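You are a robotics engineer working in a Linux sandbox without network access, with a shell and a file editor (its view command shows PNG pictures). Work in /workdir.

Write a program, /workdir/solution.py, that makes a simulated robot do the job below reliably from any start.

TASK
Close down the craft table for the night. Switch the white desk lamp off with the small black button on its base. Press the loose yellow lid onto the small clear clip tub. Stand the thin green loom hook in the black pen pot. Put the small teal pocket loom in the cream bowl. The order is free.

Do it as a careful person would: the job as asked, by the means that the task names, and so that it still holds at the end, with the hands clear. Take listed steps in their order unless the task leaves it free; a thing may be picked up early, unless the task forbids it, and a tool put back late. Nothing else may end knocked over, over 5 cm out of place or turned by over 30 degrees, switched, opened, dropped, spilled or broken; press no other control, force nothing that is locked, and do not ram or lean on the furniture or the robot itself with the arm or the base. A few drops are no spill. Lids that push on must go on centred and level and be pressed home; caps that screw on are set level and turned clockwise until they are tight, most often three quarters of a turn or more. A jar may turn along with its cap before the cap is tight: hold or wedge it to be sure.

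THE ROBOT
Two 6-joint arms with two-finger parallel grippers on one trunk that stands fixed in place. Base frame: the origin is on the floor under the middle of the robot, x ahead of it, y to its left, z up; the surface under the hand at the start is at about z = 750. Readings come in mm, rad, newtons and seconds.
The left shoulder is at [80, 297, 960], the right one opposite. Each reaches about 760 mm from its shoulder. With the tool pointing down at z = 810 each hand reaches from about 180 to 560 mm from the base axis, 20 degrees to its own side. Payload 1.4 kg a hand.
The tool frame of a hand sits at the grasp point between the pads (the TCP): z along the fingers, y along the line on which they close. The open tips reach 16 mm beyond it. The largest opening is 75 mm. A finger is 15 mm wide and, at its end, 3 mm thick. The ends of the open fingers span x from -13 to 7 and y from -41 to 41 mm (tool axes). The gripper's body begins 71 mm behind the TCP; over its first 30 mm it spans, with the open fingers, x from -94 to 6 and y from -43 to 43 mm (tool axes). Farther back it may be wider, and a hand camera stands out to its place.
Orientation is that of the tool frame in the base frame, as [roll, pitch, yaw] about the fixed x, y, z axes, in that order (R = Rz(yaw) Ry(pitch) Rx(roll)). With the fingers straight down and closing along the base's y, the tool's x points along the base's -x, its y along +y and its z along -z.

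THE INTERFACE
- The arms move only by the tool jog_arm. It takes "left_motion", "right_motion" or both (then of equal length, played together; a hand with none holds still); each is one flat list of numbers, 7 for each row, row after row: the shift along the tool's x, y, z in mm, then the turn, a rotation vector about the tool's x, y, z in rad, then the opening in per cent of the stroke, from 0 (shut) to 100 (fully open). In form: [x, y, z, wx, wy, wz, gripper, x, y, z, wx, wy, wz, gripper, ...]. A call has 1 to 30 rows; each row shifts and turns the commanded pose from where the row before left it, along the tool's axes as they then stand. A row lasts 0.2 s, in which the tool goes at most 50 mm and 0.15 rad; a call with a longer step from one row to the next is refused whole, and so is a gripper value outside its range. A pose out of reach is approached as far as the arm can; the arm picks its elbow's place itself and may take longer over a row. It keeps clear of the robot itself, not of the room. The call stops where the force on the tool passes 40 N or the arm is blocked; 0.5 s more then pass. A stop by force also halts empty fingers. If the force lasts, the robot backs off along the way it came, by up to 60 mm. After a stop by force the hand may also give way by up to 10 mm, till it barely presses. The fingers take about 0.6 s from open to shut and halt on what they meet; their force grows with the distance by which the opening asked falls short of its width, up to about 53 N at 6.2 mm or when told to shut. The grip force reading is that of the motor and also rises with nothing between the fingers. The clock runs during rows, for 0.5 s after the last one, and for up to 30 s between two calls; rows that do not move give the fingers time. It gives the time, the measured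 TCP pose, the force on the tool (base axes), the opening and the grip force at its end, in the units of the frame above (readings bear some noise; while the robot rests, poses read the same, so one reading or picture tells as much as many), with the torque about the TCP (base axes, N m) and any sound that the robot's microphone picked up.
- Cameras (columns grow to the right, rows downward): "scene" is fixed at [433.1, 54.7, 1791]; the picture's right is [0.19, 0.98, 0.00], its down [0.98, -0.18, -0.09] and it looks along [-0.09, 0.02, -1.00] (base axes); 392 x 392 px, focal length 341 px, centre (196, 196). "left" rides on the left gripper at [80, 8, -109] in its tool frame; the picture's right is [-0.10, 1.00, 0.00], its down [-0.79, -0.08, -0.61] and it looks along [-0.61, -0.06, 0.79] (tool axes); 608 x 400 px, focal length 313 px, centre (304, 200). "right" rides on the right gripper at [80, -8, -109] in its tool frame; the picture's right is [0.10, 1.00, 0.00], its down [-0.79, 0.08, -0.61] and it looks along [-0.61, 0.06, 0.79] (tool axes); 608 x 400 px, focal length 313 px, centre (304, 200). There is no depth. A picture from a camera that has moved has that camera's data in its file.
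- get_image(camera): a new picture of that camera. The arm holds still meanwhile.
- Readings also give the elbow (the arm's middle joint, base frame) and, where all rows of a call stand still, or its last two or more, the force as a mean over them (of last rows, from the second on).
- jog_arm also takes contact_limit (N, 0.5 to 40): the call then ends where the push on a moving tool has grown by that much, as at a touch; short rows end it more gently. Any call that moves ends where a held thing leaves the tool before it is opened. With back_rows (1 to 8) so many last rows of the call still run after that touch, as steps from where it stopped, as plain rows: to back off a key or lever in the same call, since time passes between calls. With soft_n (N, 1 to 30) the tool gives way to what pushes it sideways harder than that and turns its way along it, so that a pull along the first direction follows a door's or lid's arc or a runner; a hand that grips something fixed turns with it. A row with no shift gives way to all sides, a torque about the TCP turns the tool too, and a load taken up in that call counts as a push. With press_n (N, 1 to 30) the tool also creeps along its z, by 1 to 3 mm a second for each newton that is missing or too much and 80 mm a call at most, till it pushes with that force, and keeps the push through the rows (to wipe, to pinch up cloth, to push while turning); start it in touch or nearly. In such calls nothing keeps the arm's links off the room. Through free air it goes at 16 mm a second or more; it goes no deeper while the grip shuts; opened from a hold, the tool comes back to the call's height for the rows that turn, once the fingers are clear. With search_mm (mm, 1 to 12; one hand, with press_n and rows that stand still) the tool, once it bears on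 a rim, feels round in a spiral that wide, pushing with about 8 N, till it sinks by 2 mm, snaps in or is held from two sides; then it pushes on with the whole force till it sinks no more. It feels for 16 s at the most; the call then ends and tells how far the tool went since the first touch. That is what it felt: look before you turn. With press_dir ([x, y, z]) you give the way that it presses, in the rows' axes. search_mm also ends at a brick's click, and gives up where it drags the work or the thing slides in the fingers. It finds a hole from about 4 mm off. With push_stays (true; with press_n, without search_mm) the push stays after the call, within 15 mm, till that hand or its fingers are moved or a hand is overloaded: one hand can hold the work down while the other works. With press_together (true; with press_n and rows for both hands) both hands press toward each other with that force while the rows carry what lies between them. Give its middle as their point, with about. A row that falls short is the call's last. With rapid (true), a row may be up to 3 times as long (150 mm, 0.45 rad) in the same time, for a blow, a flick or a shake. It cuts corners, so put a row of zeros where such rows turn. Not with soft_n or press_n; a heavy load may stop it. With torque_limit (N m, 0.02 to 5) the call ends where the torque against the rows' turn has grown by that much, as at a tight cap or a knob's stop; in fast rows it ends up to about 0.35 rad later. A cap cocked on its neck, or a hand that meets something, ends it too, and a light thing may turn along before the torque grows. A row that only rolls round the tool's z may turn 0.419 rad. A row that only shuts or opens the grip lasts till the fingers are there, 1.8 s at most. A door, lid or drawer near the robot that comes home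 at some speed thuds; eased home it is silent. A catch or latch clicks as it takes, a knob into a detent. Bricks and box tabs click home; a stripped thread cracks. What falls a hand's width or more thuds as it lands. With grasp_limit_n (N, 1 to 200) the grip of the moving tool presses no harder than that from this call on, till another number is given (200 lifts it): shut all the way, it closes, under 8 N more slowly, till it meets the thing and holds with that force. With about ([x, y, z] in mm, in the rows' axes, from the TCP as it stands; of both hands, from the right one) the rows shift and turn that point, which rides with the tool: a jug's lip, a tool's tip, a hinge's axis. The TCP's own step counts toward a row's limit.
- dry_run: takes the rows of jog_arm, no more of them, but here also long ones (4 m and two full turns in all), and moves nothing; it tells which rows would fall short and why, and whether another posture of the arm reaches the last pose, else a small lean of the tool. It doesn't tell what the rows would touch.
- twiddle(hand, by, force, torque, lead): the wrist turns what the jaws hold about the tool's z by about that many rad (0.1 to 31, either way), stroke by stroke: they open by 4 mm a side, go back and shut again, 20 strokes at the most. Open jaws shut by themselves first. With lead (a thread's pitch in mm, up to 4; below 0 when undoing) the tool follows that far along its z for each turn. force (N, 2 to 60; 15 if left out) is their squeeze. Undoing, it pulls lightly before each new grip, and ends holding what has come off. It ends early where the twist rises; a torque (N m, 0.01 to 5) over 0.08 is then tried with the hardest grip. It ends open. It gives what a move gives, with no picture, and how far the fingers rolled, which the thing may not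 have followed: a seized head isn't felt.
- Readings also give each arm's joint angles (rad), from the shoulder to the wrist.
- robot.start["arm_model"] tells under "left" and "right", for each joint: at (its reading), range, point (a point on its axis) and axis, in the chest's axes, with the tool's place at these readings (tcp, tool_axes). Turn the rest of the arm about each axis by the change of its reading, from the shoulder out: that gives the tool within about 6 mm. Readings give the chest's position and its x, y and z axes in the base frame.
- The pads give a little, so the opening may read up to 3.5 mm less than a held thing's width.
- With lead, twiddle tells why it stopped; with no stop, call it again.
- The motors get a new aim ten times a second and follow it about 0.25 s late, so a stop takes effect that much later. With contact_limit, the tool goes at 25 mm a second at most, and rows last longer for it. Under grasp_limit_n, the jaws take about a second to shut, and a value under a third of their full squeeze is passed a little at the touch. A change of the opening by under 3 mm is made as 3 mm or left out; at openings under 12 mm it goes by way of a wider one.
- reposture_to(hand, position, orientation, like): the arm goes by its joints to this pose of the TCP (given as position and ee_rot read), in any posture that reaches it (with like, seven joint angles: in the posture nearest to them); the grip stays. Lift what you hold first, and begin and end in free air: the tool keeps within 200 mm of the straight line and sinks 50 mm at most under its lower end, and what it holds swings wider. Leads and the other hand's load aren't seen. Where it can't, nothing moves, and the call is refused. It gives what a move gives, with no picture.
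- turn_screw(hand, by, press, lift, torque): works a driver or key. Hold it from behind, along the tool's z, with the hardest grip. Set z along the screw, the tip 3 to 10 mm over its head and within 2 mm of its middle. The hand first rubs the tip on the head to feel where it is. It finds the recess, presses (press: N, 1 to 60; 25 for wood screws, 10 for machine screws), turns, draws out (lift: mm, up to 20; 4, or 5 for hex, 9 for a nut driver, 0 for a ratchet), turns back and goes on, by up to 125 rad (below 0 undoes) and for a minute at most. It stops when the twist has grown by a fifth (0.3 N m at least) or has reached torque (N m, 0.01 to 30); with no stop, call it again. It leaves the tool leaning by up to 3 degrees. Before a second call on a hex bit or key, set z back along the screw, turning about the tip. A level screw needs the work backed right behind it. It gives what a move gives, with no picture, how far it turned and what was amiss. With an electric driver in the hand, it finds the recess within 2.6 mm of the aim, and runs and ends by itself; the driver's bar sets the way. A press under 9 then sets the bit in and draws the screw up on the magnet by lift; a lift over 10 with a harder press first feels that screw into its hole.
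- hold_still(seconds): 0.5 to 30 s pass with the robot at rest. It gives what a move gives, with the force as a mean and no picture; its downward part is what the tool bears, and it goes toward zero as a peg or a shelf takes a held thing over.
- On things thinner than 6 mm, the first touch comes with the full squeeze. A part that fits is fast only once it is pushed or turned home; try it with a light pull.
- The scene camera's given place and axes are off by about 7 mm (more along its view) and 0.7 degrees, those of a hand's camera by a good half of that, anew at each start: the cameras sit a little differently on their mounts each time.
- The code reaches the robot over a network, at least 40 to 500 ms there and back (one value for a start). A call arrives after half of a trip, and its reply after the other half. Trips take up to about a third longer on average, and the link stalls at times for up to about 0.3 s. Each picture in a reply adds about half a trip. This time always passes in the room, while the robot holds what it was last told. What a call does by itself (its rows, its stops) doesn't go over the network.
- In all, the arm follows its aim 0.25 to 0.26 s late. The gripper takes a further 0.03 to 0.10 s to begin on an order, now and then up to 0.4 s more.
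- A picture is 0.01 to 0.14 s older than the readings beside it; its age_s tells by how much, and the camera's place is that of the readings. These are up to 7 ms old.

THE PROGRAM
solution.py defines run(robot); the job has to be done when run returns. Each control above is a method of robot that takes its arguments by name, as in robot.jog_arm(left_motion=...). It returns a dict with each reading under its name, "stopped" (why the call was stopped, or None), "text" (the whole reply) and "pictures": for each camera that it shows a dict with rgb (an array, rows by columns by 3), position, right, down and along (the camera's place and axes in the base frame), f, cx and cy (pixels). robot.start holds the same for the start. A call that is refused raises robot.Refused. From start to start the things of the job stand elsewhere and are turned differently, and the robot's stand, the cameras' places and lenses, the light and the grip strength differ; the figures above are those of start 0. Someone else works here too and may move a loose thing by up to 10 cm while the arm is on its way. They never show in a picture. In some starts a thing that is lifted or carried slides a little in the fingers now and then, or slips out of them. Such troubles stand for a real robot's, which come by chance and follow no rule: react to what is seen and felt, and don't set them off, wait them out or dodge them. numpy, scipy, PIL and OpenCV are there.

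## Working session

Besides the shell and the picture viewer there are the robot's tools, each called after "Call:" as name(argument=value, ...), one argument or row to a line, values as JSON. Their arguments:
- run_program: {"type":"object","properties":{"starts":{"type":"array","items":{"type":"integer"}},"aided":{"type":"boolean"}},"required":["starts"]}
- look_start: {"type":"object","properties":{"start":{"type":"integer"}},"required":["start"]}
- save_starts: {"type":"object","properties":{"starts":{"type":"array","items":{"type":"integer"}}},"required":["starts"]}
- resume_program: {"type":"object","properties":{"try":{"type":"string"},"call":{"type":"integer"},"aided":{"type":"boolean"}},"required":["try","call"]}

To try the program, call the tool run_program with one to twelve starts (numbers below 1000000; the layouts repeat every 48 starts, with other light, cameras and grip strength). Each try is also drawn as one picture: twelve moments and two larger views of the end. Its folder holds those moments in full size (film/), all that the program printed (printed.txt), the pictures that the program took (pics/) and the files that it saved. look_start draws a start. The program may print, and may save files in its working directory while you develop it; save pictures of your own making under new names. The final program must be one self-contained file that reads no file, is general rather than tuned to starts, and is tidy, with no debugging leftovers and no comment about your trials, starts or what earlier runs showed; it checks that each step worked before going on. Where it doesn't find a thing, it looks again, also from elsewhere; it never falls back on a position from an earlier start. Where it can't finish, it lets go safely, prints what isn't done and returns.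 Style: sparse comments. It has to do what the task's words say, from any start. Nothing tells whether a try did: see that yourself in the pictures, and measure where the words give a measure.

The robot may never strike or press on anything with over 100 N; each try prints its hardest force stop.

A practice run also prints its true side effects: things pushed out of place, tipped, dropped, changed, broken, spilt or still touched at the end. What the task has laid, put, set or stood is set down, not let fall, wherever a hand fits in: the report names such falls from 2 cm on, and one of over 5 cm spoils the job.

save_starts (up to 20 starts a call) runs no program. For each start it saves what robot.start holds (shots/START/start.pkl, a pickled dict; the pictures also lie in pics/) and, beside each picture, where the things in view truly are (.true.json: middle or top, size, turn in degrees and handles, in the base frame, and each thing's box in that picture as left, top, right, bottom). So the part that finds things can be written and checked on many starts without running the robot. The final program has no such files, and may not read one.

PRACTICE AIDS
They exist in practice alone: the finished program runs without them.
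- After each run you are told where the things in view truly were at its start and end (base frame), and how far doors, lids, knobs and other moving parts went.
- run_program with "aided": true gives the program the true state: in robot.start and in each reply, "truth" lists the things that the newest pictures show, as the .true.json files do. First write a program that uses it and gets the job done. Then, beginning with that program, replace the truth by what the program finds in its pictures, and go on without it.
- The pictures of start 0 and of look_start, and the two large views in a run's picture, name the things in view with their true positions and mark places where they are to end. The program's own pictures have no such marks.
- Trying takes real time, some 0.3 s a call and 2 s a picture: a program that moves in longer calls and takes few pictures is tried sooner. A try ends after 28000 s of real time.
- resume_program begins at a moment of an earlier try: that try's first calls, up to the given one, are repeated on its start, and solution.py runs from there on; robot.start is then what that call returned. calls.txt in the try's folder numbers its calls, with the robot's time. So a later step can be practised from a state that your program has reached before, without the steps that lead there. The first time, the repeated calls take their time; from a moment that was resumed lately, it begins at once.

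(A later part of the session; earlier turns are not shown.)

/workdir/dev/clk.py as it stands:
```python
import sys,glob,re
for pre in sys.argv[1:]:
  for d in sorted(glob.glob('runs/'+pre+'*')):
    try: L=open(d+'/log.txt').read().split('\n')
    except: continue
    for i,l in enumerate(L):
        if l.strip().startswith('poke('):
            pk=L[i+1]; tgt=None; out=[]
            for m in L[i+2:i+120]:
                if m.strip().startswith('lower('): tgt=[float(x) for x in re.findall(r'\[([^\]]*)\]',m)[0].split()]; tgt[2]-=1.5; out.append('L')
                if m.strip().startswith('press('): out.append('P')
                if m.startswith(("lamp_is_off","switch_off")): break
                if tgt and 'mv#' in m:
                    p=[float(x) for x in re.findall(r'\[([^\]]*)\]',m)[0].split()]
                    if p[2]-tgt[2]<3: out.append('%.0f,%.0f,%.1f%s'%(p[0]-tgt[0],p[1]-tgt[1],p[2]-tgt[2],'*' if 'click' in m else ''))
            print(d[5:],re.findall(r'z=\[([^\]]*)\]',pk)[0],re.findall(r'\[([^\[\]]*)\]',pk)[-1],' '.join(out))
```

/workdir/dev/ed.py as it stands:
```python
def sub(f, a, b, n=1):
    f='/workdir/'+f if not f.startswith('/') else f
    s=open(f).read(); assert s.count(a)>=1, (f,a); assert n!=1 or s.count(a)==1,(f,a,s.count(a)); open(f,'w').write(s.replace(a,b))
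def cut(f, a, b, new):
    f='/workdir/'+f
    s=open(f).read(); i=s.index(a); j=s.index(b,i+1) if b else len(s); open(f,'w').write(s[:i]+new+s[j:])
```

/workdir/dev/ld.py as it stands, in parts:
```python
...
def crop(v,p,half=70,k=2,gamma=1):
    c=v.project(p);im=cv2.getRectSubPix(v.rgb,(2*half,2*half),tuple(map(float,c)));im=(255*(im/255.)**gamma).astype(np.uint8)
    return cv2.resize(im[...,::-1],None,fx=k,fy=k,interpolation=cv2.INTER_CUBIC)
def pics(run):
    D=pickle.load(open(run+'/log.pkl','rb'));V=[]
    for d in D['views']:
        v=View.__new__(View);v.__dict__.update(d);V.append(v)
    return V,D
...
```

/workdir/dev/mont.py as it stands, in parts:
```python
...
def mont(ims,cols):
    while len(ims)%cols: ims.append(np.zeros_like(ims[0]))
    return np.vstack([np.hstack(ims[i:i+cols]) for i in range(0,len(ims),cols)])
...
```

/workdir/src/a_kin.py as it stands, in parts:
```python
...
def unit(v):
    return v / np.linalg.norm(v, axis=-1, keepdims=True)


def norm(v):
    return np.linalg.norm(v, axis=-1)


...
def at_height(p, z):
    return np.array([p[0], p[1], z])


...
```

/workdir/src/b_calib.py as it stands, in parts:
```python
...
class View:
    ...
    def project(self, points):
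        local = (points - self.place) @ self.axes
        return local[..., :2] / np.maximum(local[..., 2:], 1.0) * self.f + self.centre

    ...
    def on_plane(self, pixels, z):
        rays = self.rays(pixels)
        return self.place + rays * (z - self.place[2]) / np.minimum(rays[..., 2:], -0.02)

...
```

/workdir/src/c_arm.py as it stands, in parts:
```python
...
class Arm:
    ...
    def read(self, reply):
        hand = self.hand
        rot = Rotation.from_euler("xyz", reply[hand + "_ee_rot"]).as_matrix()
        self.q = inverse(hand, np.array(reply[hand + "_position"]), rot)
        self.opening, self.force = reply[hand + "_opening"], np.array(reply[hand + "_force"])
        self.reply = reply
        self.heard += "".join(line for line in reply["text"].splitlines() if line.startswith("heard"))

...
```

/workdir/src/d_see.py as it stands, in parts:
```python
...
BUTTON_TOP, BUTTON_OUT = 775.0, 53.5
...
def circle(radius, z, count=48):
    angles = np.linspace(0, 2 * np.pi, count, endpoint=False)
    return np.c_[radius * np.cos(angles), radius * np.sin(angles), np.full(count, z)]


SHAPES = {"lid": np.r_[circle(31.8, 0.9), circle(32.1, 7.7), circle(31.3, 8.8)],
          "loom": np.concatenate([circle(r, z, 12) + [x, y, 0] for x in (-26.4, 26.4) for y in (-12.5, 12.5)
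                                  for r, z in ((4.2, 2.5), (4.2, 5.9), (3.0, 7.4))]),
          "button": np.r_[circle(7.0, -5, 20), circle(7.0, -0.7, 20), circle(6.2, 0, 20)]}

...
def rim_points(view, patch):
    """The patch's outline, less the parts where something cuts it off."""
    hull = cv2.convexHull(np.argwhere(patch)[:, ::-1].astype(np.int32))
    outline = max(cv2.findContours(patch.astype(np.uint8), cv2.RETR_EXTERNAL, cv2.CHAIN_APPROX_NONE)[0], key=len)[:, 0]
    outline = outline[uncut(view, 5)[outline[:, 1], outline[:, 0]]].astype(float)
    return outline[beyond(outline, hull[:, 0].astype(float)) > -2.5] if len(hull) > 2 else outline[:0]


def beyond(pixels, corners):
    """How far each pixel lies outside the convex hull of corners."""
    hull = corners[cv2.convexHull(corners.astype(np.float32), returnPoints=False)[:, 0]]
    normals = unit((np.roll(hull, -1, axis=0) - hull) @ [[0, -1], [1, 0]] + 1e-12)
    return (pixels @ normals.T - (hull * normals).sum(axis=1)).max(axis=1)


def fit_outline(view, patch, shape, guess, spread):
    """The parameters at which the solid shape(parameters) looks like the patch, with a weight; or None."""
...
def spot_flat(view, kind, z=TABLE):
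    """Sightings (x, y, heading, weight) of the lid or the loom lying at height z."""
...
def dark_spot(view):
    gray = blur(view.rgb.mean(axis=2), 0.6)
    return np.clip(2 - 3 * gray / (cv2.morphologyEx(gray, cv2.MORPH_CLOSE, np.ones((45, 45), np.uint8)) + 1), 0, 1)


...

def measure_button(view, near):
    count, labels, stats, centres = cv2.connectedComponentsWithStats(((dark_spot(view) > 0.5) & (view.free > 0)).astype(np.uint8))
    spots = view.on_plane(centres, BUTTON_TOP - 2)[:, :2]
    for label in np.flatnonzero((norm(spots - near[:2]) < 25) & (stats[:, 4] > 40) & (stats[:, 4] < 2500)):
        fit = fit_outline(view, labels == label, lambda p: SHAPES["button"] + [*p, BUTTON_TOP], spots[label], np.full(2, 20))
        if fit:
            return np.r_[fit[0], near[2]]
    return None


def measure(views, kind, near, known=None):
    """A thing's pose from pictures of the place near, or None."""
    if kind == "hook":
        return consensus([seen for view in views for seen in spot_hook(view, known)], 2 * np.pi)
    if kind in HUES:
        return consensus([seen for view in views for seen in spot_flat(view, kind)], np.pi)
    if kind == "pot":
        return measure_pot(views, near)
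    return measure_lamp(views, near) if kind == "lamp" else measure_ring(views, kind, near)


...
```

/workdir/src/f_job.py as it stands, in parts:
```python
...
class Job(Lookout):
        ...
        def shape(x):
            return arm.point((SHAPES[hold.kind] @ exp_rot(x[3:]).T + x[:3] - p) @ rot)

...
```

```bash
cd /workdir; export OPENBLAS_NUM_THREADS=1; python dev/clk.py 034 | cut -c1-220 | sed 's/0.93  0.1. -0.34  0.   -2.98 15.7//'; grep -n -B1 -A1 "measure_button" runs/034_start307/log.txt | grep "pic\|=>" | head; cat > /tmp/b.py <<'E'
exec(open('dev/ld.py').read())
V,D=pics('runs/034_start307')
idx=[i for i,v in enumerate(V) if v.opening<2]
print(idx)
ims=[]
for i in idx[:3]:
    v=V[i]; b=at_height(D['where']['lamp'],775)
    c=v.project(b)
    ims.append(crop(v,b,60,4))
    d=cv2.getRectSubPix((255*dark_spot(v)).astype(np.uint8),(120,120),tuple(map(float,c)))
    ims.append(cv2.cvtColor(cv2.resize(d,None,fx=4,fy=4),cv2.COLOR_GRAY2BGR))
cv2.imwrite('dev/m.png',mont(ims,2))
E
python /tmp/b.py
```

```text
034_start115    L -1,-0,2.5 -0,-0,2.7 -1,-0,2.2 -1,-1,0.9 P -1,-1,-1.3 -1,-0,-1.8 -1,-1,-1.7 -1,-1,-1.7 -1,-1,-2.7 -1,-1,-2.7 -1,-1,-2.8* -1,-1,-1.3
034_start115    L -1,-1,2.8 0,-0,1.3 P -1,-0,0.0 -1,-0,-0.4 -1,-0,-1.5 -1,-0,-1.6 -1,-0,-1.5 -2,-0,-2.3 -1,-0,-2.9 -2,0,-3.6* -1,-0,-1.9
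034_start115    L -3,-0,-1.2 P -3,-1,-1.3 -3,-1,-1.8 -3,-1,-1.5 -3,-1,-2.0 -2,-1,-2.2 -2,-1,-2.3 -3,-1,-3.4* -2,-0,-1.9
034_start115    L -1,-1,0.0 P -2,-1,-1.0 -2,-0,-1.0 -2,-1,-1.4 -2,-0,-1.1 -1,-0,-1.4 -2,-0,-1.7 -2,-1,-2.7 -2,-1,-3.1* -2,1,-1.0
034_start115    L -0,-1,1.1 P -0,-1,-0.9 -1,-1,-1.3 -1,-1,-1.3 -1,-1,-1.4 -1,-1,-1.7 -1,-1,-1.8 -2,-1,-2.4* -0,-1,-0.7
034_start163    L -0,-1,2.0 P -1,-1,-0.2 -1,-1,-0.5 -1,-0,-0.1 -1,-0,-0.9 -1,-0,-0.6 -1,-0,-1.4* 0,1,-0.5
034_start163    L -2,-0,0.4 P -2,-1,-0.7 -2,-0,-0.6 -1,-1,-0.6 -1,-0,-0.1 -1,-1,-0.7 -1,-1,-1.0 -1,-1,-2.1* -0,-1,-0.2
034_start163    L -1,-1,0.0 P -1,-1,-0.7 -1,-1,-1.7 -1,-2,-1.4 -1,-2,-1.6 -1,-1,-1.4 -1,-2,-1.7 -2,-2,-2.2 -2,-2,-3.4* -1,-2,-1.8
034_start163    L -0,-2,2.9 -0,0,1.9 P -2,-0,-0.7 -2,-0,-0.3 -1,-0,-0.4 -2,0,-0.8 -2,-0,-0.6 -2,1,-2.5* -1,0,0.4
034_start163    L -1,-0,1.7 P -2,-1,-0.4 -2,-1,-0.9 -2,-1,-0.8 -2,-1,-1.1 -2,-1,-1.8 -2,-1,-1.3 -2,-0,-1.4 -3,-1,-3.5* -2,-0,0.0
034_start211    L -2,-1,-1.0 P -1,-0,-0.3 -1,-1,-0.8 -1,-0,-1.2 -1,-1,-1.7* -1,-1,-0.4
034_start211    L -2,-1,2.9 -1,-1,-0.2 P -2,-0,-0.7 -2,-1,-2.1 -3,-1,-2.2 -2,-1,-2.0 -2,-1,-2.4* -2,0,-0.7
034_start211    L -2,-1,-0.9 P -2,-0,-0.6 -2,-1,-1.7 -2,-1,-2.1 -2,-1,-2.5 -2,-1,-1.7 -2,-2,-2.0* -2,-2,-1.4
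034_start211    L 0,-2,-0.3 P -0,-2,-1.1 -0,-3,-1.7 -0,-3,-2.0 -0,-3,-1.8 -0,-3,-2.2 -0,-3,-2.4 -1,-2,-2.4 -0,-3,-3.3* -1,-1,-1.7
034_start211    L -1,-0,2.9 -1,-1,-0.7 P -1,-1,-1.7 -1,-1,-1.8 -1,-1,-2.0 -1,-1,-1.7 -1,-2,-2.8* -1,-2,-2.1
034_start259    L -0,-1,1.9 P -1,-1,-0.5 -1,-2,-1.0 -1,-2,-1.0 -1,-2,-1.7 -1,-1,-2.0 -1,-2,-1.7* -0,-1,-0.8
034_start259    L -1,-0,0.4 P -2,-0,-1.6 -2,-1,-1.1 -2,-1,-1.6 -2,-1,-1.4 -2,-1,-1.9 -2,-1,-1.5 -2,-1,-2.9* -1,-1,-1.4
034_start259    L -1,-0,2.0 P -2,-1,-0.8 -1,-0,-1.5 -1,-1,-1.4 -1,-1,-1.1* -1,-0,-0.8
034_start259    L -1,-1,0.1 P -1,-2,-0.4 -1,-1,-0.9 -1,-1,-0.5 -1,-1,-0.6 -1,-2,-1.7 -0,-1,-1.8 -1,-2,-2.8* 1,-1,-0.8
034_start259    L -1,-1,2.9 -1,0,1.0 P -2,1,0.2 -2,1,-0.8 -2,1,-1.3 -2,1,-1.1 -2,1,-2.0 -2,1,-1.9* -2,1,-0.7
034_start307    L -1,-0,0.7 P -1,-1,0.1 -1,-1,-0.8 -1,-1,-0.9 -1,-1,-1.0 -1,-1,-0.7 -1,-1,-0.8 -1,-1,-1.8 -2,-1,-2.3* -1,-1,-0.6
034_start307    
034_start307    
034_start307    
034_start307    
89- pic 17 right ties 0 slack [0. 0. 0. 0. 0. 0.]
91-  => [771.55  -9.02   0.08] 0.0s
124- pic 19 right ties 1 slack [-0.6 -0.5 -0.4 -0.2 -0.   0.4]
143- pic 21 right ties 2 slack [-0.5 -0.5 -0.4 -0.6  0.1  0.3]
162- pic 23 right ties 3 slack [-0.5 -0.2 -0.5 -0.6 -0.8  2. ]
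181- pic 25 right ties 4 slack [-0.2 -0.2  0.1  0.4 -0.   0.2]
[17, 19, 21, 23, 25]
```

View /workdir/dev/m.png

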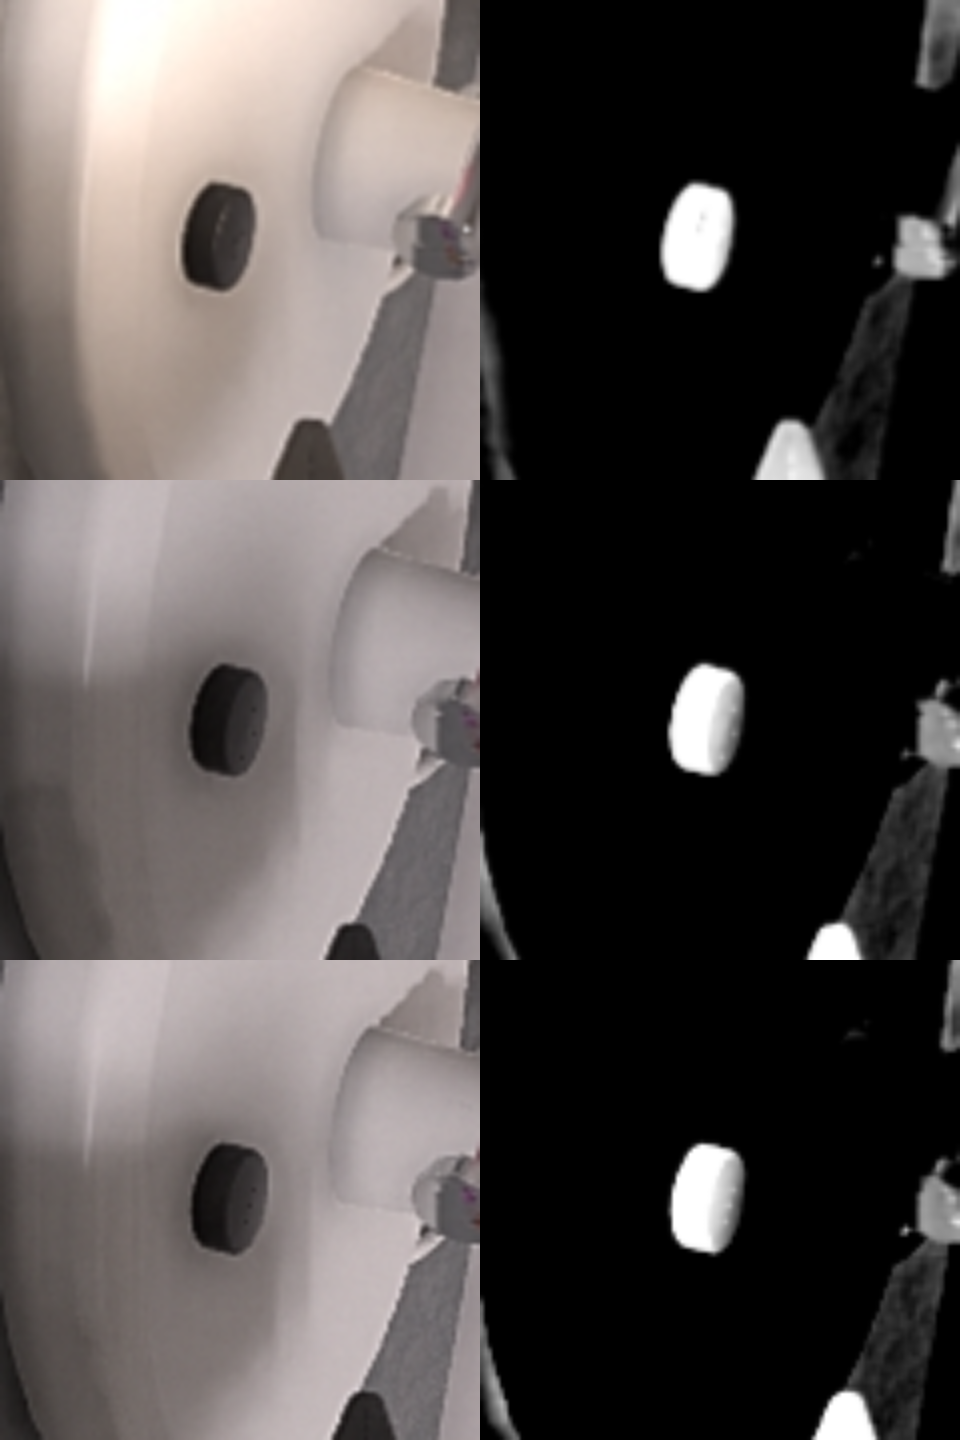

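```bash
cd /workdir; export OPENBLAS_NUM_THREADS=1; cat > /tmp/b.py <<'E'
exec(open('dev/ld.py').read())
def dbg(view, patch, shape, guess, spread):
    points = rim_points(view, patch)
    def misfit(x):
        return np.r_[beyond(points, view.project(shape(guess + x[1:] * spread))) - 0.2 * x[0], x]
    fit = least_squares(misfit, np.zeros(len(guess) + 1), loss="soft_l1", f_scale=0.7, max_nfev=30)
    found = guess + fit.x[1:] * spread
    hull = cv2.convexHull(np.round(np.clip(view.project(shape(found)), -3000, 3000)).astype(np.int32))
    seen = cv2.fillConvexPoly(np.zeros_like(view.free), hull, 1) & view.free > 0
    area = max(cv2.contourArea(hull), 1)
    share, overlap = seen.sum() / area, (seen & patch).sum() / (seen | patch).sum()
    error = np.percentile(np.abs(fit.fun[:len(points)]), 70)
    return found,'ov %.2f err %.2f/%.2f x0 %.1f'%(overlap,error,0.6+0.012*np.sqrt(area),fit.x[0])
for run in sys.argv[1:]:
    try: V,D=pics(run)
    except Exception: continue
    near=D['where']['lamp']
    for i,view in enumerate(V):
        if view.opening>2: continue
        count, labels, stats, centres = cv2.connectedComponentsWithStats(((dark_spot(view) > 0.5) & (view.free > 0)).astype(np.uint8))
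        spots = view.on_plane(centres, BUTTON_TOP - 2)[:, :2]
        for label in np.flatnonzero((norm(spots - near[:2]) < 25) & (stats[:, 4] > 40) & (stats[:, 4] < 2500)):
            a=dbg(view, labels == label, lambda p: SHAPES["button"] + [*p, BUTTON_TOP], spots[label], np.full(2, 20))
            def sh(p):
                s=SHAPES['button'].copy(); s[:20,2]=-p[2]; s[:,:2]*=p[3]/7; return s+[*p[:2],BUTTON_TOP]
            b=dbg(view, labels == label, sh, np.r_[spots[label],5,7], np.r_[20,20,10,5])
            print(run[5:],i,'steep %.2f'%unit(view.place-at_height(near,775))[2],a[0]-near[:2],a[1],'| h %.1f r %.1f'%tuple(b[0][2:]),b[1])
E
python /tmp/b.py runs/034_start307 runs/034_start163 runs/033_start67 runs/033_start171 runs/029* runs/030* 2>&1 | head -60
```

```text
034_start307 17 steep 0.36 [-1.9  0.1] ov 0.94 err 0.43/0.82 x0 0.8 | h 4.7 r 7.4 ov 0.97 err 0.36/0.83 x0 -0.0
034_start307 19 steep 0.39 [ 0.9 -0.8] ov 0.89 err 0.93/0.82 x0 -0.2 | h 3.7 r 7.6 ov 0.92 err 0.59/0.83 x0 -0.1
034_start307 21 steep 0.39 [ 1.  -0.5] ov 0.86 err 0.84/0.83 x0 -0.5 | h 3.7 r 7.4 ov 0.93 err 0.57/0.82 x0 -0.2
034_start307 23 steep 0.40 [ 1.8 -0.7] ov 0.87 err 0.91/0.82 x0 -0.2 | h 3.6 r 7.5 ov 0.93 err 0.63/0.82 x0 -0.1
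034_start307 25 steep 0.38 [ 0.4 -0.2] ov 0.88 err 0.85/0.82 x0 -0.4 | h 3.8 r 7.4 ov 0.93 err 0.54/0.82 x0 -0.2
034_start163 17 steep 0.34 [-0.8  0.5] ov 0.93 err 0.46/0.81 x0 -0.6 | h 4.3 r 7.2 ov 0.97 err 0.38/0.80 x0 -0.0
034_start163 19 steep 0.36 [-0.8  0.1] ov 0.90 err 0.68/0.82 x0 -0.5 | h 4.1 r 7.3 ov 0.96 err 0.44/0.81 x0 -0.1
034_start163 21 steep 0.35 [-0.9  0.3] ov 0.93 err 0.48/0.82 x0 -0.3 | h 4.4 r 7.2 ov 0.97 err 0.35/0.81 x0 -0.0
034_start163 23 steep 0.35 [-1.5  0.3] ov 0.90 err 0.53/0.81 x0 -1.2 | h 4.0 r 7.2 ov 0.93 err 0.37/0.81 x0 -0.1
034_start163 25 steep 0.34 [-1.6  0.6] ov 0.91 err 0.53/0.81 x0 -1.0 | h 4.3 r 7.1 ov 0.96 err 0.35/0.81 x0 -0.0
033_start67 17 steep 0.36 [-1.9  0.7] ov 0.94 err 0.37/0.82 x0 1.3 | h 4.9 r 7.4 ov 0.99 err 0.30/0.83 x0 -0.0
033_start67 19 steep 0.38 [-0.6  0.5] ov 0.90 err 0.87/0.82 x0 0.4 | h 4.1 r 7.6 ov 0.95 err 0.47/0.83 x0 -0.1
033_start67 21 steep 0.34 [-4.5  1.4] ov 0.90 err 0.61/0.83 x0 -0.1 | h 4.4 r 7.3 ov 0.93 err 0.48/0.83 x0 -0.1
033_start67 23 steep 0.39 [-1.2  0.9] ov 0.92 err 0.37/0.83 x0 2.2 | h 5.1 r 7.4 ov 0.97 err 0.33/0.84 x0 -0.1
033_start67 25 steep 0.38 [-1.3  0.2] ov 0.90 err 0.72/0.83 x0 0.4 | h 4.2 r 7.5 ov 0.94 err 0.50/0.83 x0 -0.1
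033_start171 16 steep 0.42 [-1.9 -1.2] ov 0.95 err 0.36/0.82 x0 0.8 | h 4.9 r 7.3 ov 0.97 err 0.34/0.82 x0 -0.1
033_start171 18 steep 0.42 [-1.1 -1.2] ov 0.92 err 0.39/0.82 x0 2.1 | h 5.0 r 7.4 ov 0.96 err 0.33/0.83 x0 -0.0
033_start171 20 steep 0.44 [-0.6 -1.1] ov 0.96 err 0.36/0.82 x0 1.4 | h 5.0 r 7.3 ov 0.96 err 0.32/0.83 x0 -0.0
033_start171 22 steep 0.43 [-1.4 -1. ] ov 0.91 err 0.40/0.82 x0 2.1 | h 5.1 r 7.4 ov 0.97 err 0.37/0.83 x0 -0.0
033_start171 24 steep 0.44 [-0.5 -1.1] ov 0.90 err 0.44/0.82 x0 2.1 | h 5.1 r 7.4 ov 0.96 err 0.39/0.83 x0 -0.1
029_start0 17 steep 0.35 [ 1.1 -0.5] ov 0.94 err 0.45/0.81 x0 -0.6 | h 4.5 r 7.1 ov 0.96 err 0.35/0.81 x0 -0.1
029_start2 17 steep 0.56 [ 1.6 -0.2] ov 0.93 err 0.35/0.82 x0 1.9 | h 5.0 r 7.4 ov 0.96 err 0.34/0.83 x0 0.0
029_start22 18 steep 0.38 [-0.   0.8] ov 0.92 err 0.32/0.83 x0 1.6 | h 4.9 r 7.4 ov 0.97 err 0.27/0.84 x0 -0.0
029_start30 17 steep 0.65 [-0.4 -0.8] ov 0.96 err 0.33/0.83 x0 1.0 | h 5.1 r 7.2 ov 0.98 err 0.34/0.83 x0 0.0
029_start32 17 steep 0.35 [-1.4  1.7] ov 0.95 err 0.38/0.81 x0 0.8 | h 4.8 r 7.4 ov 0.98 err 0.34/0.81 x0 -0.0
029_start34 17 steep 0.36 [-0.3 -1.2] ov 0.94 err 0.39/0.83 x0 1.0 | h 4.8 r 7.3 ov 0.96 err 0.38/0.84 x0 -0.0
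030_start50 17 steep 0.56 [ 4.1 -0.1] ov 0.91 err 0.38/0.82 x0 2.7 | h 5.0 r 7.5 ov 0.97 err 0.36/0.83 x0 0.0
030_start51 17 steep 0.55 [1.1 1.9] ov 0.94 err 0.40/0.82 x0 1.6 | h 4.8 r 7.4 ov 0.97 err 0.34/0.83 x0 -0.0
030_start60 17 steep 0.66 [2.7 0.4] ov 0.94 err 0.34/0.83 x0 1.5 | h 5.0 r 7.3 ov 0.98 err 0.34/0.84 x0 0.0
030_start67 17 steep 0.35 [-4.5  2.5] ov 0.95 err 0.40/0.82 x0 1.5 | h 4.9 r 7.4 ov 0.97 err 0.35/0.83 x0 -0.0
030_start75 16 steep 0.41 [ 1.6 -2.3] ov 0.94 err 0.36/0.82 x0 -0.5 | h 4.5 r 7.1 ov 0.95 err 0.33/0.81 x0 -0.0
030_start78 17 steep 0.67 [0.9 0.1] ov 0.94 err 0.34/0.83 x0 1.5 | h 5.0 r 7.3 ov 0.96 err 0.35/0.84 x0 0.0
```

```bash
cd /workdir; export OPENBLAS_NUM_THREADS=1; cat > /tmp/e.py <<'E'
exec(open('dev/ed.py').read())
cut('src/d_see.py','def measure_button(view, near):','def measure(views',
'''def measure_button(view, near):
    def shape(x):
        return SHAPES["button"] * [1, 1, x[2]] + [x[0], x[1], BUTTON_TOP]

    dark = (dark_spot(view) > 0.5) & (view.free > 0)
    _, labels, stats, centres = cv2.connectedComponentsWithStats(dark.astype(np.uint8))
    spots = view.on_plane(centres, BUTTON_TOP - 2)[:, :2]
    for label in np.flatnonzero((norm(spots - near[:2]) < 25) & (stats[:, 4] > 40) & (stats[:, 4] < 2500)):
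        fit = fit_outline(view, labels == label, shape, np.r_[spots[label], 1], np.array([20, 20, 0.4]))
        if fit:
            return np.r_[fit[0][:2], near[2]]
    return None


''')
sub('src/d_see.py','np.r_[circle(7.0, -5, 20), circle(7.0, -0.7, 20), circle(6.2, 0, 20)]','np.r_[circle(7.3, -4.8, 20), circle(7.3, -0.7, 20), circle(6.5, 0, 20)]')
E
python /tmp/e.py; cat > /tmp/b.py <<'E'
exec(open('dev/ld.py').read())
out=[]
for run in sys.argv[1:]:
    try: V,D=pics(run)
    except Exception: continue
    near=D['where'].get('lamp')
    for i,view in enumerate(V):
        if view.opening>2 or near is None: continue
        r=measure_button(view,near)
        out.append(r is not None)
        if r is None or '307' in run or '029' in run: print(run,i,None if r is None else (r-near)[:2])
print(len(out),sum(out))
E
python /tmp/b.py runs/02[6-9]* runs/03*
```

```text
runs/029_start0 17 [ 0.4 -0.4]
runs/029_start2 17 [ 1.6 -0.3]
runs/029_start22 18 [-0.1  0.9]
runs/029_start30 17 [-0.4 -0.8]
runs/029_start32 17 [-1.7  1.8]
runs/029_start34 17 [-0.5 -1.1]
runs/034_start307 17 [-2.2  0.2]
runs/034_start307 19 [-0.7 -0.3]
runs/034_start307 21 [-0.7  0. ]
runs/034_start307 23 [-0.1 -0.2]
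runs/034_start307 25 [-1.3  0.3]
81 81
```

```bash
cd /workdir; cat src/b_calib.py; cat dev/sum.sh
```

```text
# ---------------------------------------------------------------- calibration

FINGER_TIP = np.array([5.3, 39.5, 16.0])
CORNERS = np.array([c for c in itertools.product((-1.0, 0, 1), repeat=3) if any(c)])
CORNERS = 1.1 * unit(CORNERS)


class ArmModel:
    """Where a hand and its camera truly are for given joint readings."""

    # joint zeros, sag, play, base shift, base lean, camera shift, camera turn
    SIGMA = np.r_[[3 * DEG] * 6, [0.4 * DEG] * 3, [0.08 * DEG] * 6, [15.0] * 3, [0.5 * DEG] * 2,
                  [5.0] * 3, [0.5 * DEG] * 3]
    USUAL = np.r_[[0.0] * 6, 0.25, 0.15, 0.5, 0.1, [0.02] * 5, [0.0] * 11] * DEG

    def __init__(self, hand, start):
        self.hand = hand
        rot = Rotation.from_euler("xyz", start[hand + "_ee_rot"]).as_matrix()
        place, axes = camera_pose(start["pictures"][hand])
        self.mount = rot.T @ (place - start[hand + "_position"]), rot.T @ axes
        self.theta = self.USUAL.copy()
        self.tips = []

    @staticmethod
    def bend(q, sense, theta):
        return theta[..., :6] + (theta[..., 6:9] * burden(q)) @ np.eye(6)[1:4] - theta[..., 9:15] * sense

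    def base(self, theta):
        return shoulder(self.hand) + theta[..., 15:18], turn(0, theta[..., 18]) @ turn(1, theta[..., 19])

    def frames(self, q, sense=0.0, theta=None):
        theta = self.theta if theta is None else theta
        origin, lean = self.base(theta)
        return [(origin + apply(lean, p - shoulder(self.hand)), lean @ rot)
                for p, rot in links(self.hand, q + self.bend(q, sense, theta))]

    def tool(self, q, sense=0.0, theta=None):
        return self.frames(q, sense, theta)[-1]

    def eye(self, theta=None):
        """The camera's place and axes in the tool frame."""
        theta = self.theta if theta is None else theta
        twist = turn(0, theta[..., 23]) @ turn(1, theta[..., 24]) @ turn(2, theta[..., 25])
        return self.mount[0] + theta[..., 20:23], twist @ self.mount[1]

    def camera(self, q, sense=0.0, theta=None):
        (p, rot), (place, axes) = self.tool(q, sense, theta), self.eye(theta)
        return p + apply(rot, place), rot @ axes

    def joints(self, p, rot, sense=0.0):
        """The readings at which the tool truly has this pose."""
        origin, lean = self.base(self.theta)
        true = inverse(self.hand, shoulder(self.hand) + (p - origin) @ lean, lean.T @ rot)
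        return true - self.bend(true - self.theta[:6], sense, self.theta)

    def tip_misfit(self, theta):
        place, axes = self.eye(theta)
        out = [np.zeros(theta.shape[:-1] + (0,))]
        for tip, ray in self.tips:
            seen = apply(np.swapaxes(axes, -1, -2), tip - place)
            out.append((seen[..., :2] / seen[..., 2:] - ray[:2]) / 0.0015)
        return np.concatenate(out, axis=-1)


def camera_pose(picture):
    axes = np.array([picture["right"], picture["down"], picture["along"]]).T
    return np.array(picture["position"], float), Rotation.from_matrix(axes).as_matrix()


class View:
    """One picture with the pose of its camera."""

    def __init__(self, picture, hand=None, q=None, sense=None):
        self.rgb, self.hand, self.q, self.sense = picture["rgb"], hand, q, sense
        self.f, self.centre = picture["f"], np.array([picture["cx"], picture["cy"]]) - 0.5
        self.place, self.axes = camera_pose(picture)
        self.size = self.rgb.shape[1::-1]
        self.free = np.ones(self.rgb.shape[:2], np.uint8)
        self.slack = np.zeros(6)
        self.ties = 0

    def project(self, points):
        local = (points - self.place) @ self.axes
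        return local[..., :2] / np.maximum(local[..., 2:], 1.0) * self.f + self.centre

    def local_rays(self, pixels):
        flat = (pixels - self.centre) / self.f
        return np.concatenate([flat, np.ones_like(flat[..., :1])], axis=-1)

    def rays(self, pixels):
        return self.local_rays(pixels) @ self.axes.T

    def on_plane(self, pixels, z):
        rays = self.rays(pixels)
        return self.place + rays * (z - self.place[2]) / np.minimum(rays[..., 2:], -0.02)

    def sees(self, points):
        return sample(self.free, self.project(points)) > 0.5

    def hide(self, points, grow):
        hull = cv2.convexHull(np.clip(self.project(points), -5000, 5000).astype(np.int32))
        cv2.fillConvexPoly(self.free, hull, 0)
        cv2.polylines(self.free, [hull], True, 0, 2 * grow)

    def hide_balls(self, balls):
        for ball in balls:
            depth = (ball[:3] - self.place) @ self.axes[:, 2]
            if depth > 1.5 * ball[3]:
                self.hide(ball[:3] + ball[3] * CORNERS, 3)

    def from_above(self, image, box, step, z=TABLE):
        """The image laid onto a level plane (columns along x, rows along y), and where it counts."""
        x0, y0, x1, y1 = box
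        size = int((x1 - x0) / step), int((y1 - y0) / step)
        lens = np.array([[self.f, 0, self.centre[0]], [0, self.f, self.centre[1]], [0, 0, 1]])
        warp = lens @ self.axes.T @ np.c_[np.eye(3)[:, :2] * step, [x0, y0, z] - self.place]
        flags = cv2.INTER_LINEAR | cv2.WARP_INVERSE_MAP
        flat = cv2.warpPerspective(image, warp, size, flags=flags, borderMode=cv2.BORDER_REPLICATE)
        valid = cv2.warpPerspective(self.free, warp, size, flags=cv2.WARP_INVERSE_MAP) > 0
        depth = warp[2, 0] * np.arange(size[0]) + warp[2, 1] * np.arange(size[1])[:, None] + warp[2, 2]
        return flat, valid & (depth > 20), depth

    def grain(self, box):
        """Band-passed top view of the bare table."""
        soft = blur(self.rgb, 2.0)
        colour = soft / (soft.sum(axis=2, keepdims=True) + 30)
        usual = np.median(colour[::6, ::6][self.free[::6, ::6] > 0], axis=0)
        dark = soft.sum(axis=2) < 0.3 * np.median(soft.sum(axis=2)[self.free > 0])
        tinted = ((norm(colour - usual) > 0.04) | dark).astype(np.float32)
        gray = np.log(blur(self.rgb.mean(axis=2), np.clip(130 / (self.place[2] - TABLE), 0.3, 1.2)) + 10)
        flat, valid, depth = self.from_above(np.dstack([gray, tinted]), box, 1.0)
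        band = blur(flat[..., 0], 1.2) - blur(flat[..., 0], 5.0)
        bad = ~valid | (flat[..., 1] > 0.5) | (np.abs(band) > 0.055) | (depth > 480)
        good = cv2.dilate(bad.astype(np.uint8), np.ones((9, 9), np.uint8)) == 0
        return band * good, good


def blur(image, sigma):
    return cv2.GaussianBlur(image.astype(np.float32), (0, 0), float(sigma))


def sample(image, pixels):
    """Bilinear values at pixels; 0 outside the image."""
    at = np.nan_to_num(np.clip(pixels, -9, 9999)).reshape(1, -1, 2).astype(np.float32)
    parts = [cv2.remap(np.asarray(image, np.float32), at[:, i:i + 30000], None, cv2.INTER_LINEAR)[0]
             for i in range(0, at.shape[1], 30000)]
    return np.concatenate(parts).reshape(pixels.shape[:-1] + image.shape[2:])


def vertex(a, b, c):
    """Offset of the top of a parabola through three values."""
    return 0.5 * (a - c) / np.minimum(a - 2 * b + c, -1e-9)


def match_grain(first, second, reach, half=20):
    """Pairs of places at which two top views show the same patch of table."""
    (a, good_a), (b, good_b) = first, second
    cover = cv2.blur((good_a & good_b).astype(np.float32), (2 * half, 2 * half))
    edge = half + reach
    spots = np.argwhere(cover[edge:-edge:12, edge:-edge:12] > 0.8) * 12 + edge
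    pairs = []
    for y, x in spots[np.linspace(0, len(spots) - 1, min(len(spots), 70)).astype(int)]:
        window = b[y - edge:y + edge + 1, x - edge:x + edge + 1]
        fit = cv2.matchTemplate(window, a[y - half:y + half + 1, x - half:x + half + 1], cv2.TM_CCORR_NORMED)
        j, i = np.unravel_index(fit[1:-1, 1:-1].argmax(), (2 * reach - 1,) * 2)
        if fit[j + 1, i + 1] > 0.33 and fit[j + 1, i + 1] >= fit[j:j + 3, i:i + 3].max():
            dx, dy = i + vertex(*fit[j + 1, i:i + 3]), j + vertex(*fit[j:j + 3, i + 1])
            pairs.append([x, y, x + dx + 1 - reach, y + dy + 1 - reach])
    if len(pairs) < 10:
        return None
    pairs = np.array(pairs, np.float32)
    warp, agree = cv2.estimateAffine2D(pairs[:, :2].copy(), pairs[:, 2:].copy(), ransacReprojThreshold=1.5)
    if warp is None or agree.sum() < 9 or np.abs(warp[:, :2] - np.eye(2)).max() > 0.2:
        return None
    pairs = pairs[agree[:, 0] > 0]
    return pairs if norm(np.ptp(pairs[:, :2], axis=0)) > 55 else None


def find_tip(gray, guess):
    """Pixel of the end of a finger that points up in the picture."""
    x0, y0 = int(guess[0]) - 28, int(guess[1]) - 32
    big = cv2.resize(gray[y0:y0 + 72, x0:x0 + 56], None, fx=4, fy=4, interpolation=cv2.INTER_CUBIC)
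    dark, lit = np.percentile(big[-40:], 15), np.median(big[:60])
    for _ in range(2):
        count, labels = cv2.connectedComponents((big < (dark + lit) / 2).astype(np.uint8))
        if count < 2:
            return None
        ys, xs = np.nonzero(labels == 1 + np.bincount(labels[-1], minlength=count)[1:].argmax())
        top = ys.min()
        x = int(xs[ys < top + 8].mean())
        if not (16 <= top < 250 and 12 <= x < 212):
            return None
        dark, lit = big[top + 16:top + 28, x - 6:x + 6].mean(), np.median(big[top - 16:top - 8, x - 12:x + 12])
    cap = xs[ys < top + 10]
    if lit < 1.3 * dark or not 16 < np.ptp(cap) < 48:
        return None
    top = np.mean([ys[xs == int(cap.mean()) + d].min() for d in range(-3, 4)])
    return np.array([x0 + (cap.mean() + 0.5) / 4, y0 + top / 4]) - 0.5


class Survey:
    """All hand pictures, tied together by the table's grain, and the arm models that fit them."""

    SLACK = 0.1 * DEG
    BOX = np.array([140, -700, 900, 700])

    def __init__(self, start):
        self.models = {hand: ArmModel(hand, start) for hand in HANDS}
        self.views, self.ties = [], []
        self.grid = np.array([[x, y, TABLE] for x in range(150, 900, 20) for y in range(-690, 700, 20)])

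    def footprint(self, view):
        return view.sees(self.grid) & ((self.grid - view.place) @ view.axes[:, 2] < 480)

    def add(self, view):
        view.cover = self.footprint(view)
        self.views.append(view)
        if self.tie(len(self.views) - 1):
            self.adjust()

    def tie(self, i):
        view = self.views[i]
        if view.cover.sum() < 12:
            return False
        seen = self.grid[view.cover, :2]
        box = np.r_[seen.min(axis=0) - 70, seen.max(axis=0) + 70]
        own, found = view.grain(box), False
        done = {a + b - i for a, b, _, _ in self.ties if i in (a, b)} | {i}
        for hand, wanted in ((view.hand, 4), (OTHER[view.hand], 2)):
            shared = [((v.cover & view.cover).sum(), j) for j, v in enumerate(self.views)
                      if v.hand == hand and j not in done]
            known = sum({self.views[a].hand, self.views[b].hand} == {hand, view.hand} for a, b, _, _ in self.ties)
            for cells, j in sorted(shared, reverse=True)[:wanted]:
                other = self.views[j]
                pairs = match_grain(own, other.grain(box), 14 if known > 8 else 48) if cells >= 12 else None
                if pairs is not None:
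                    a, b = (np.c_[pairs[:, k:k + 2] + box[:2], np.full(len(pairs), TABLE)] for k in (0, 2))
                    self.ties.append((i, j, view.local_rays(view.project(a)), other.local_rays(other.project(b))))
                    view.ties, other.ties, found = view.ties + 1, other.ties + 1, True
        return found

    def retie(self):
        """Match everything anew, now that the pictures are nearly in place."""
        for i, view in enumerate(self.views):
            view.cover = self.footprint(view)
            kept = [tie for tie in self.ties if tie[0] != i]
            for _, j, _, _ in (tie for tie in self.ties if tie[0] == i):
                view.ties, self.views[j].ties = view.ties - 1, self.views[j].ties - 1
            self.ties = kept
            self.tie(i)
        self.adjust()

    def find_fingers(self, hand):
        """Pin the camera to the open fingers, which stand still in all its pictures."""
        model, views = self.models[hand], [v for v in self.views if v.hand == hand]
        gray = np.percentile([v.rgb.mean(axis=2) for v in views], 60, axis=0).astype(np.float32)
        place, axes = model.eye()
        model.tips = []
        for tip in FINGER_TIP * [1, -1, 1], FINGER_TIP:
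            local = (tip - place) @ axes
            pixel = find_tip(gray, local[:2] / local[2] * views[0].f + views[0].centre)
            if pixel is not None:
                model.tips.append((tip, views[0].local_rays(pixel)))

    def place_views(self):
        """Set the camera poses; give their derivatives by model terms and joint slack."""
        terms = len(ArmModel.SIGMA)
        slope = np.zeros((6 * len(self.views), 2 * terms + 6 * len(self.views)))
        nudge = 1e-3 * np.r_[np.zeros((1, terms + 6)), np.diag(np.r_[ArmModel.SIGMA, [self.SLACK] * 6])]
        for i, view in enumerate(self.views):
            model, first = self.models[view.hand], HANDS.index(view.hand) * terms
            place, axes = model.camera(view.q + view.slack + nudge[:, terms:], view.sense, model.theta + nudge[:, :terms])
            view.place, view.axes = place[0], axes[0]
            change = 1e3 * np.hstack([place[1:] - place[0], log_rot(axes[1:] @ axes[0].T)]).T
            slope[6 * i:6 * i + 6, first:first + terms] = change[:, :terms]
            slope[6 * i:6 * i + 6, 2 * terms + 6 * i:2 * terms + 6 * i + 6] = change[:, terms:]
        return slope

    def tie_terms(self, i, j, rays_a, rays_b):
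        """Misfit of matched rays on the table and its derivative by both camera poses."""
        spots, slopes, heights = [], [], []
        for view, rays in (self.views[i], rays_a), (self.views[j], rays_b):
            rays, height = rays @ view.axes.T, view.place[2] - TABLE
            arm = rays * (-height / rays[:, 2:])
            drop = np.eye(3)[:2] - (arm[:, :2] / arm[:, 2:])[:, :, None] * UP
            spots.append(view.place[:2] + arm[:, :2])
            slopes.append(np.concatenate([drop, np.cross(arm[:, None], drop)], axis=2))
            heights.append(height)
        misfit, slope = spots[0] - spots[1], np.concatenate([slopes[0], -slopes[1]], axis=2)
        slope[:, :, [2, 8]] -= misfit[:, :, None] / sum(heights)
        sigma = 0.0014 * sum(heights)
        return misfit / sigma, slope / sigma

    def adjust(self):
        terms, models = len(ArmModel.SIGMA), [self.models[hand] for hand in HANDS]
        for sweep in range(8):
            slope = self.place_views()
            normal, pull = np.zeros((len(slope),) * 2), np.zeros(len(slope))
            for i, j, rays_a, rays_b in self.ties:
                misfit, change = self.tie_terms(i, j, rays_a, rays_b)
                weight = 1 / (1 + (misfit ** 2).sum(axis=1) / (1 + 100 * 0.3 ** sweep))
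                rows = np.r_[6 * i:6 * i + 6, 6 * j:6 * j + 6]
                weighted = (change * weight[:, None, None]).reshape(-1, 12).T
                normal[np.ix_(rows, rows)] += weighted @ change.reshape(-1, 12)
                pull[rows] += weighted @ misfit.ravel()
            state = np.concatenate([(m.theta - m.USUAL) / m.SIGMA for m in models]
                                   + [v.slack / self.SLACK for v in self.views])
            normal, pull = slope.T @ normal @ slope + np.eye(len(state)), slope.T @ pull + state
            for k, model in enumerate(models):
                misfit = model.tip_misfit(model.theta + 1e-3 * np.r_[np.zeros((1, terms)), np.diag(model.SIGMA)])
                change, own = 1e3 * (misfit[1:] - misfit[0]), slice(k * terms, (k + 1) * terms)
                normal[own, own] += change @ change.T
                pull[own] += change @ misfit[0]
            step = np.linalg.solve(normal, pull)
            for k, model in enumerate(models):
                model.theta = model.theta - step[k * terms:(k + 1) * terms] * model.SIGMA
            for view, part in zip(self.views, step[2 * terms:].reshape(-1, 6)):
                view.slack = view.slack - part * self.SLACK
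        self.place_views()

#!/bin/sh
# short digest of the logs of a run number
for d in /workdir/runs/$1*; do echo "== $d"; grep -E "TROUBLE|FIT|>>|Error|^ *set_down|^ *sweep|^(close|stow|stand|switch|recover)" $d/log.txt | sed -E 's/^ +//; s/mv#([0-9]+).*>>/#\1/; s/\(.*//; s/ +/ /g' | uniq | tr '\n' ';' | cut -c1-${2:-900}; echo; done
```

```bash
cd /workdir; grep -h "TROUBLE" runs/02[5-9]*/log.txt runs/03[01]*/log.txt | sed 's/^ *//' | sort | uniq -c; grep -A3 "see_hold(" runs/02[5-9]*/log.txt runs/03[01]*/log.txt | grep "=> [1-9]" | cut -c1-80; grep -l "left the\|slip" runs/*/log.txt | head; awk 'length>120 {print FILENAME": "FNR": "length}' src/*
```

```text
      5 TROUBLE a move was cut short
      1 TROUBLE a pose is out of reach
      3 TROUBLE the lid cannot be brought to its place as it is held
      8 TROUBLE the lid is not where it was
      6 TROUBLE the loom has been moved
runs/026_start16/log.txt-   => 19.50 0.1s
runs/026_start31/log.txt-   => 1.16 0.0s
runs/026_start31/log.txt-   => 7.91 0.0s
runs/026_start33/log.txt-   => 6.55 0.0s
runs/026_start33/log.txt-  => 1.09 0.1s
runs/026_start33/log.txt-   => 1.21 0.1s
runs/026_start33/log.txt-  => 4.12 0.1s
runs/026_start33/log.txt-   => 4.86 0.0s
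runs/026_start33/log.txt-  => 2.23 0.0s
runs/026_start35/log.txt-   => 7.49 0.1s
runs/027_start14/log.txt-  => 2.45 0.0s
runs/027_start31/log.txt-  => 4.81 0.0s
runs/027_start7/log.txt-  => 3.52 0.0s
runs/030_start78/log.txt-   => 2.33 0.1s
runs/030_start78/log.txt-  => 6.37 0.0s
src/b_calib.py: 273: 122
src/c_arm.py: 253: 122
src/d_see.py: 138: 122
src/d_see.py: 206: 132
src/d_see.py: 296: 129
src/f_job.py: 112: 124
src/f_job.py: 151: 125
```

```bash
cd /workdir; for f in runs/02[5-9]*/log.txt runs/03[01]*/log.txt; do grep -A40 "^lamp_is_off" $f | grep -m2 "^ FIT" | head -1 | sed "s|^|$(dirname $f | cut -c6-) |"; done | cut -c1-90 | awk '{print}' | head -70; grep -c "not where it was\|has been moved" runs/02[5-9]*/log.txt runs/03[01]*/log.txt | grep -v ":0"
```

```text
026_start16  FIT [[0.44 0.45 0.5  0.55], [0.5  0.91 0.97 0.99], 192]
026_start31  FIT [[0.52 0.55 0.59 0.67], [0.55 0.91 1.   1.02], 192]
026_start33  FIT [[0.51 0.52 0.54 0.62], [0.56 0.92 0.98 1.  ], 192]
026_start35  FIT [[0.5  0.51 0.53 0.59], [0.55 0.91 0.97 0.99], 192]
026_start7  FIT [[0.5  0.51 0.53 0.6 ], [0.56 0.91 0.97 1.  ], 192]
026_start8  FIT [[0.51 0.53 0.56 0.61], [0.55 0.85 0.97 1.  ], 192]
029_start0  FIT [[0.48 0.5  0.52 0.57], [0.51 0.9  0.98 1.  ], 192]
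029_start2  FIT [[0.48 0.51 0.55 0.79], [0.54 0.87 0.98 1.  ], 192]
029_start22  FIT [[0.43 0.47 0.54 0.73], [0.47 0.87 0.97 0.99], 192]
029_start30  FIT [[0.43 0.44 0.48 0.54], [0.47 0.86 0.96 0.99], 192]
029_start32  FIT [[0.44 0.45 0.49 0.54], [0.51 0.92 0.97 0.99], 192]
029_start34  FIT [[0.45 0.46 0.5  0.56], [0.48 0.82 0.96 0.99], 192]
030_start50  FIT [[0.45 0.48 0.51 0.57], [0.49 0.85 0.97 1.  ], 192]
030_start51  FIT [[0.46 0.49 0.52 0.57], [0.5  0.86 0.95 0.99], 192]
030_start60  FIT [[0.43 0.45 0.49 0.55], [0.48 0.82 0.95 0.98], 192]
030_start67  FIT [[0.49 0.51 0.54 0.6 ], [0.48 0.81 0.98 1.  ], 192]
030_start75  FIT [[0.45 0.47 0.51 0.56], [0.53 0.92 0.99 1.01], 192]
030_start78  FIT [[0.44 0.45 0.48 0.58], [0.48 0.86 0.96 0.99], 192]
031_start115  FIT [[0.51 0.53 0.57 0.63], [0.53 0.87 0.99 1.01], 192]
031_start123  FIT [[0.48 0.51 0.57 0.86], [0.54 0.89 0.99 1.01], 192]
031_start126  FIT [[0.45 0.48 0.52 0.64], [0.49 0.85 0.96 0.99], 192]
031_start55  FIT [[0.5  0.51 0.54 0.62], [0.54 0.87 0.96 0.99], 192]
031_start67  FIT [[0.5  0.52 0.55 0.61], [0.52 0.88 0.97 1.  ], 192]
031_start81  FIT [[0.51 0.52 0.55 0.62], [0.56 0.88 0.96 1.  ], 192]
runs/026_start35/log.txt:3
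runs/027_start35/log.txt:8
runs/030_start75/log.txt:3
```

```bash
cd /workdir; for r in 027_start35 030_start75; do echo == $r; grep -E "TROUBLE|^ *pick\(|^(close|stow|stand|switch)|^ *inspect|^ *measure\(.*(lid|loom)" -A1 runs/$r/log.txt | grep -E "TROUBLE|pick\(|^(close|stow|stand|switch)|=>" | cut -c1-110 | uniq | head -50; done
```

```text
== 027_start35
   => [668.15 -41.36  -0.16] 0.7s
  => [668.15 -41.36  -0.16] 0.7s
   => [535.33 -55.94   1.43] 0.4s
  => [535.33 -55.94   1.43] 0.4s
    => [671.53 -42.03  -0.04] 0.0s
 pick(right, Hold(lid [-5.5  0.  16.5] tilt 47), 3) #37
   => [670.87 -42.92   0.96] 0.0s
    => [485.61 140.55   0.26] 0.0s
 pick(left, Hold(lid [-4.1  0.  17.4] tilt 36), 22) #61
  TROUBLE the lid is not where it was
 TROUBLE the lid is not where it was
    => [486.01 140.42  -0.98] 0.0s
 pick(left, Hold(lid [-4.1  0.  17.4] tilt 36), 2) #68
  TROUBLE the lid is not where it was
 TROUBLE the lid is not where it was
    => [486.13 140.36  -0.37] 0.0s
 pick(left, Hold(lid [-4.1  0.  17.4] tilt 36), 0) #74
  TROUBLE the lid is not where it was
 TROUBLE the lid is not where it was
    => [486.44 140.07  -0.68] 0.0s
 pick(left, Hold(lid [-4.1  0.  17.4] tilt 36), 1) #80
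  TROUBLE the lid is not where it was
 TROUBLE the lid is not where it was
== 030_start75
   => [606.2  250.87   0.1 ] 0.5s
  => [606.2  250.87   0.1 ] 0.9s
   => [414.37  25.81  -0.72] 0.9s
  => [414.37  25.81  -0.72] 1.2s
switch_off() #30
close_tub() #55
     => [609.13 252.31  -0.91] 0.0s
  pick(left, Hold(lid [-3.2  0.  17.7] tilt 28), 3) #60
    => [608.47 252.29   0.22] 0.0s
stow_loom() #132
     => [415.58  25.68  -0.72] 0.0s
  pick(right, Hold(loom [-1.1  0.  17.1] tilt 10), 0) #137
    => [402.02  85.26  -0.8 ] 0.1s
   TROUBLE the loom has been moved
  TROUBLE the loom has been moved
 TROUBLE the loom has been moved
stow_loom() #143
     => [402.05  85.06  -0.8 ] 0.0s
  pick(left, Hold(loom [-3.2  0.  17.7] tilt 28), 0) #148
    => [401.9   84.95  -0.8 ] 0.0s
stand_hook() #175
  pick(left, Hold(hook [ 4.3  0.  17.6] tilt 33), 0) #181
```

```bash
cd /workdir; export OPENBLAS_NUM_THREADS=1; grep -n -A4 "pick(left, Hold(lid" runs/027_start35/log.txt | grep "pic " | head; ls runs | grep -E "start(35|83)$"; cat > /tmp/b.py <<'E'
exec(open('dev/ld.py').read())
V,D=pics('runs/027_start35')
for i in range(18,len(V)):
    v=V[i]
    if v.hand=='left' and not len(v.load): print(i,v.call,[np.round(s,1) for s in spot_flat(v,'lid')])
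E
python /tmp/b.py | head -14
```

```text
143-  pic 20 left ties 6 slack [ 0.1  0.5  0.4  1.  -0.7  0.2]
171-  pic 23 left ties 6 slack [-0.6 -0.6  0.5  0.7 -0.3 -0. ]
199-  pic 26 left ties 6 slack [-0.3 -0.8  0.2  0.7 -0.5  0.7]
227-  pic 29 left ties 6 slack [-0.  -0.5  1.   1.  -0.4 -0.5]
018_start35
024_start35
025_start35
026_start35
027_start35
20 64 [array([ 485.6,  140.4,    0.3, 6966. ])]
21 66 [array([ 486.5,  139.6,    0.9, 6023.3])]
22 68 [array([ 486.3,  140. ,    2.2, 7180. ])]
23 70 [array([ 486.1,  140.1,    2.8, 7258. ])]
24 72 [array([ 486.5,  139.7,    0.9, 6841.7])]
25 74 [array([ 486.4,  140.1,    2.8, 7396.5])]
26 76 [array([ 485.8,  140.5,    0.6, 7227. ])]
27 78 [array([ 486.6,  139.7,    0.9, 7092.4])]
28 80 [array([ 486.5,  139.9,    2.5, 7067. ])]
29 82 [array([ 485.7,  140.5,    2.4, 7646. ])]
```

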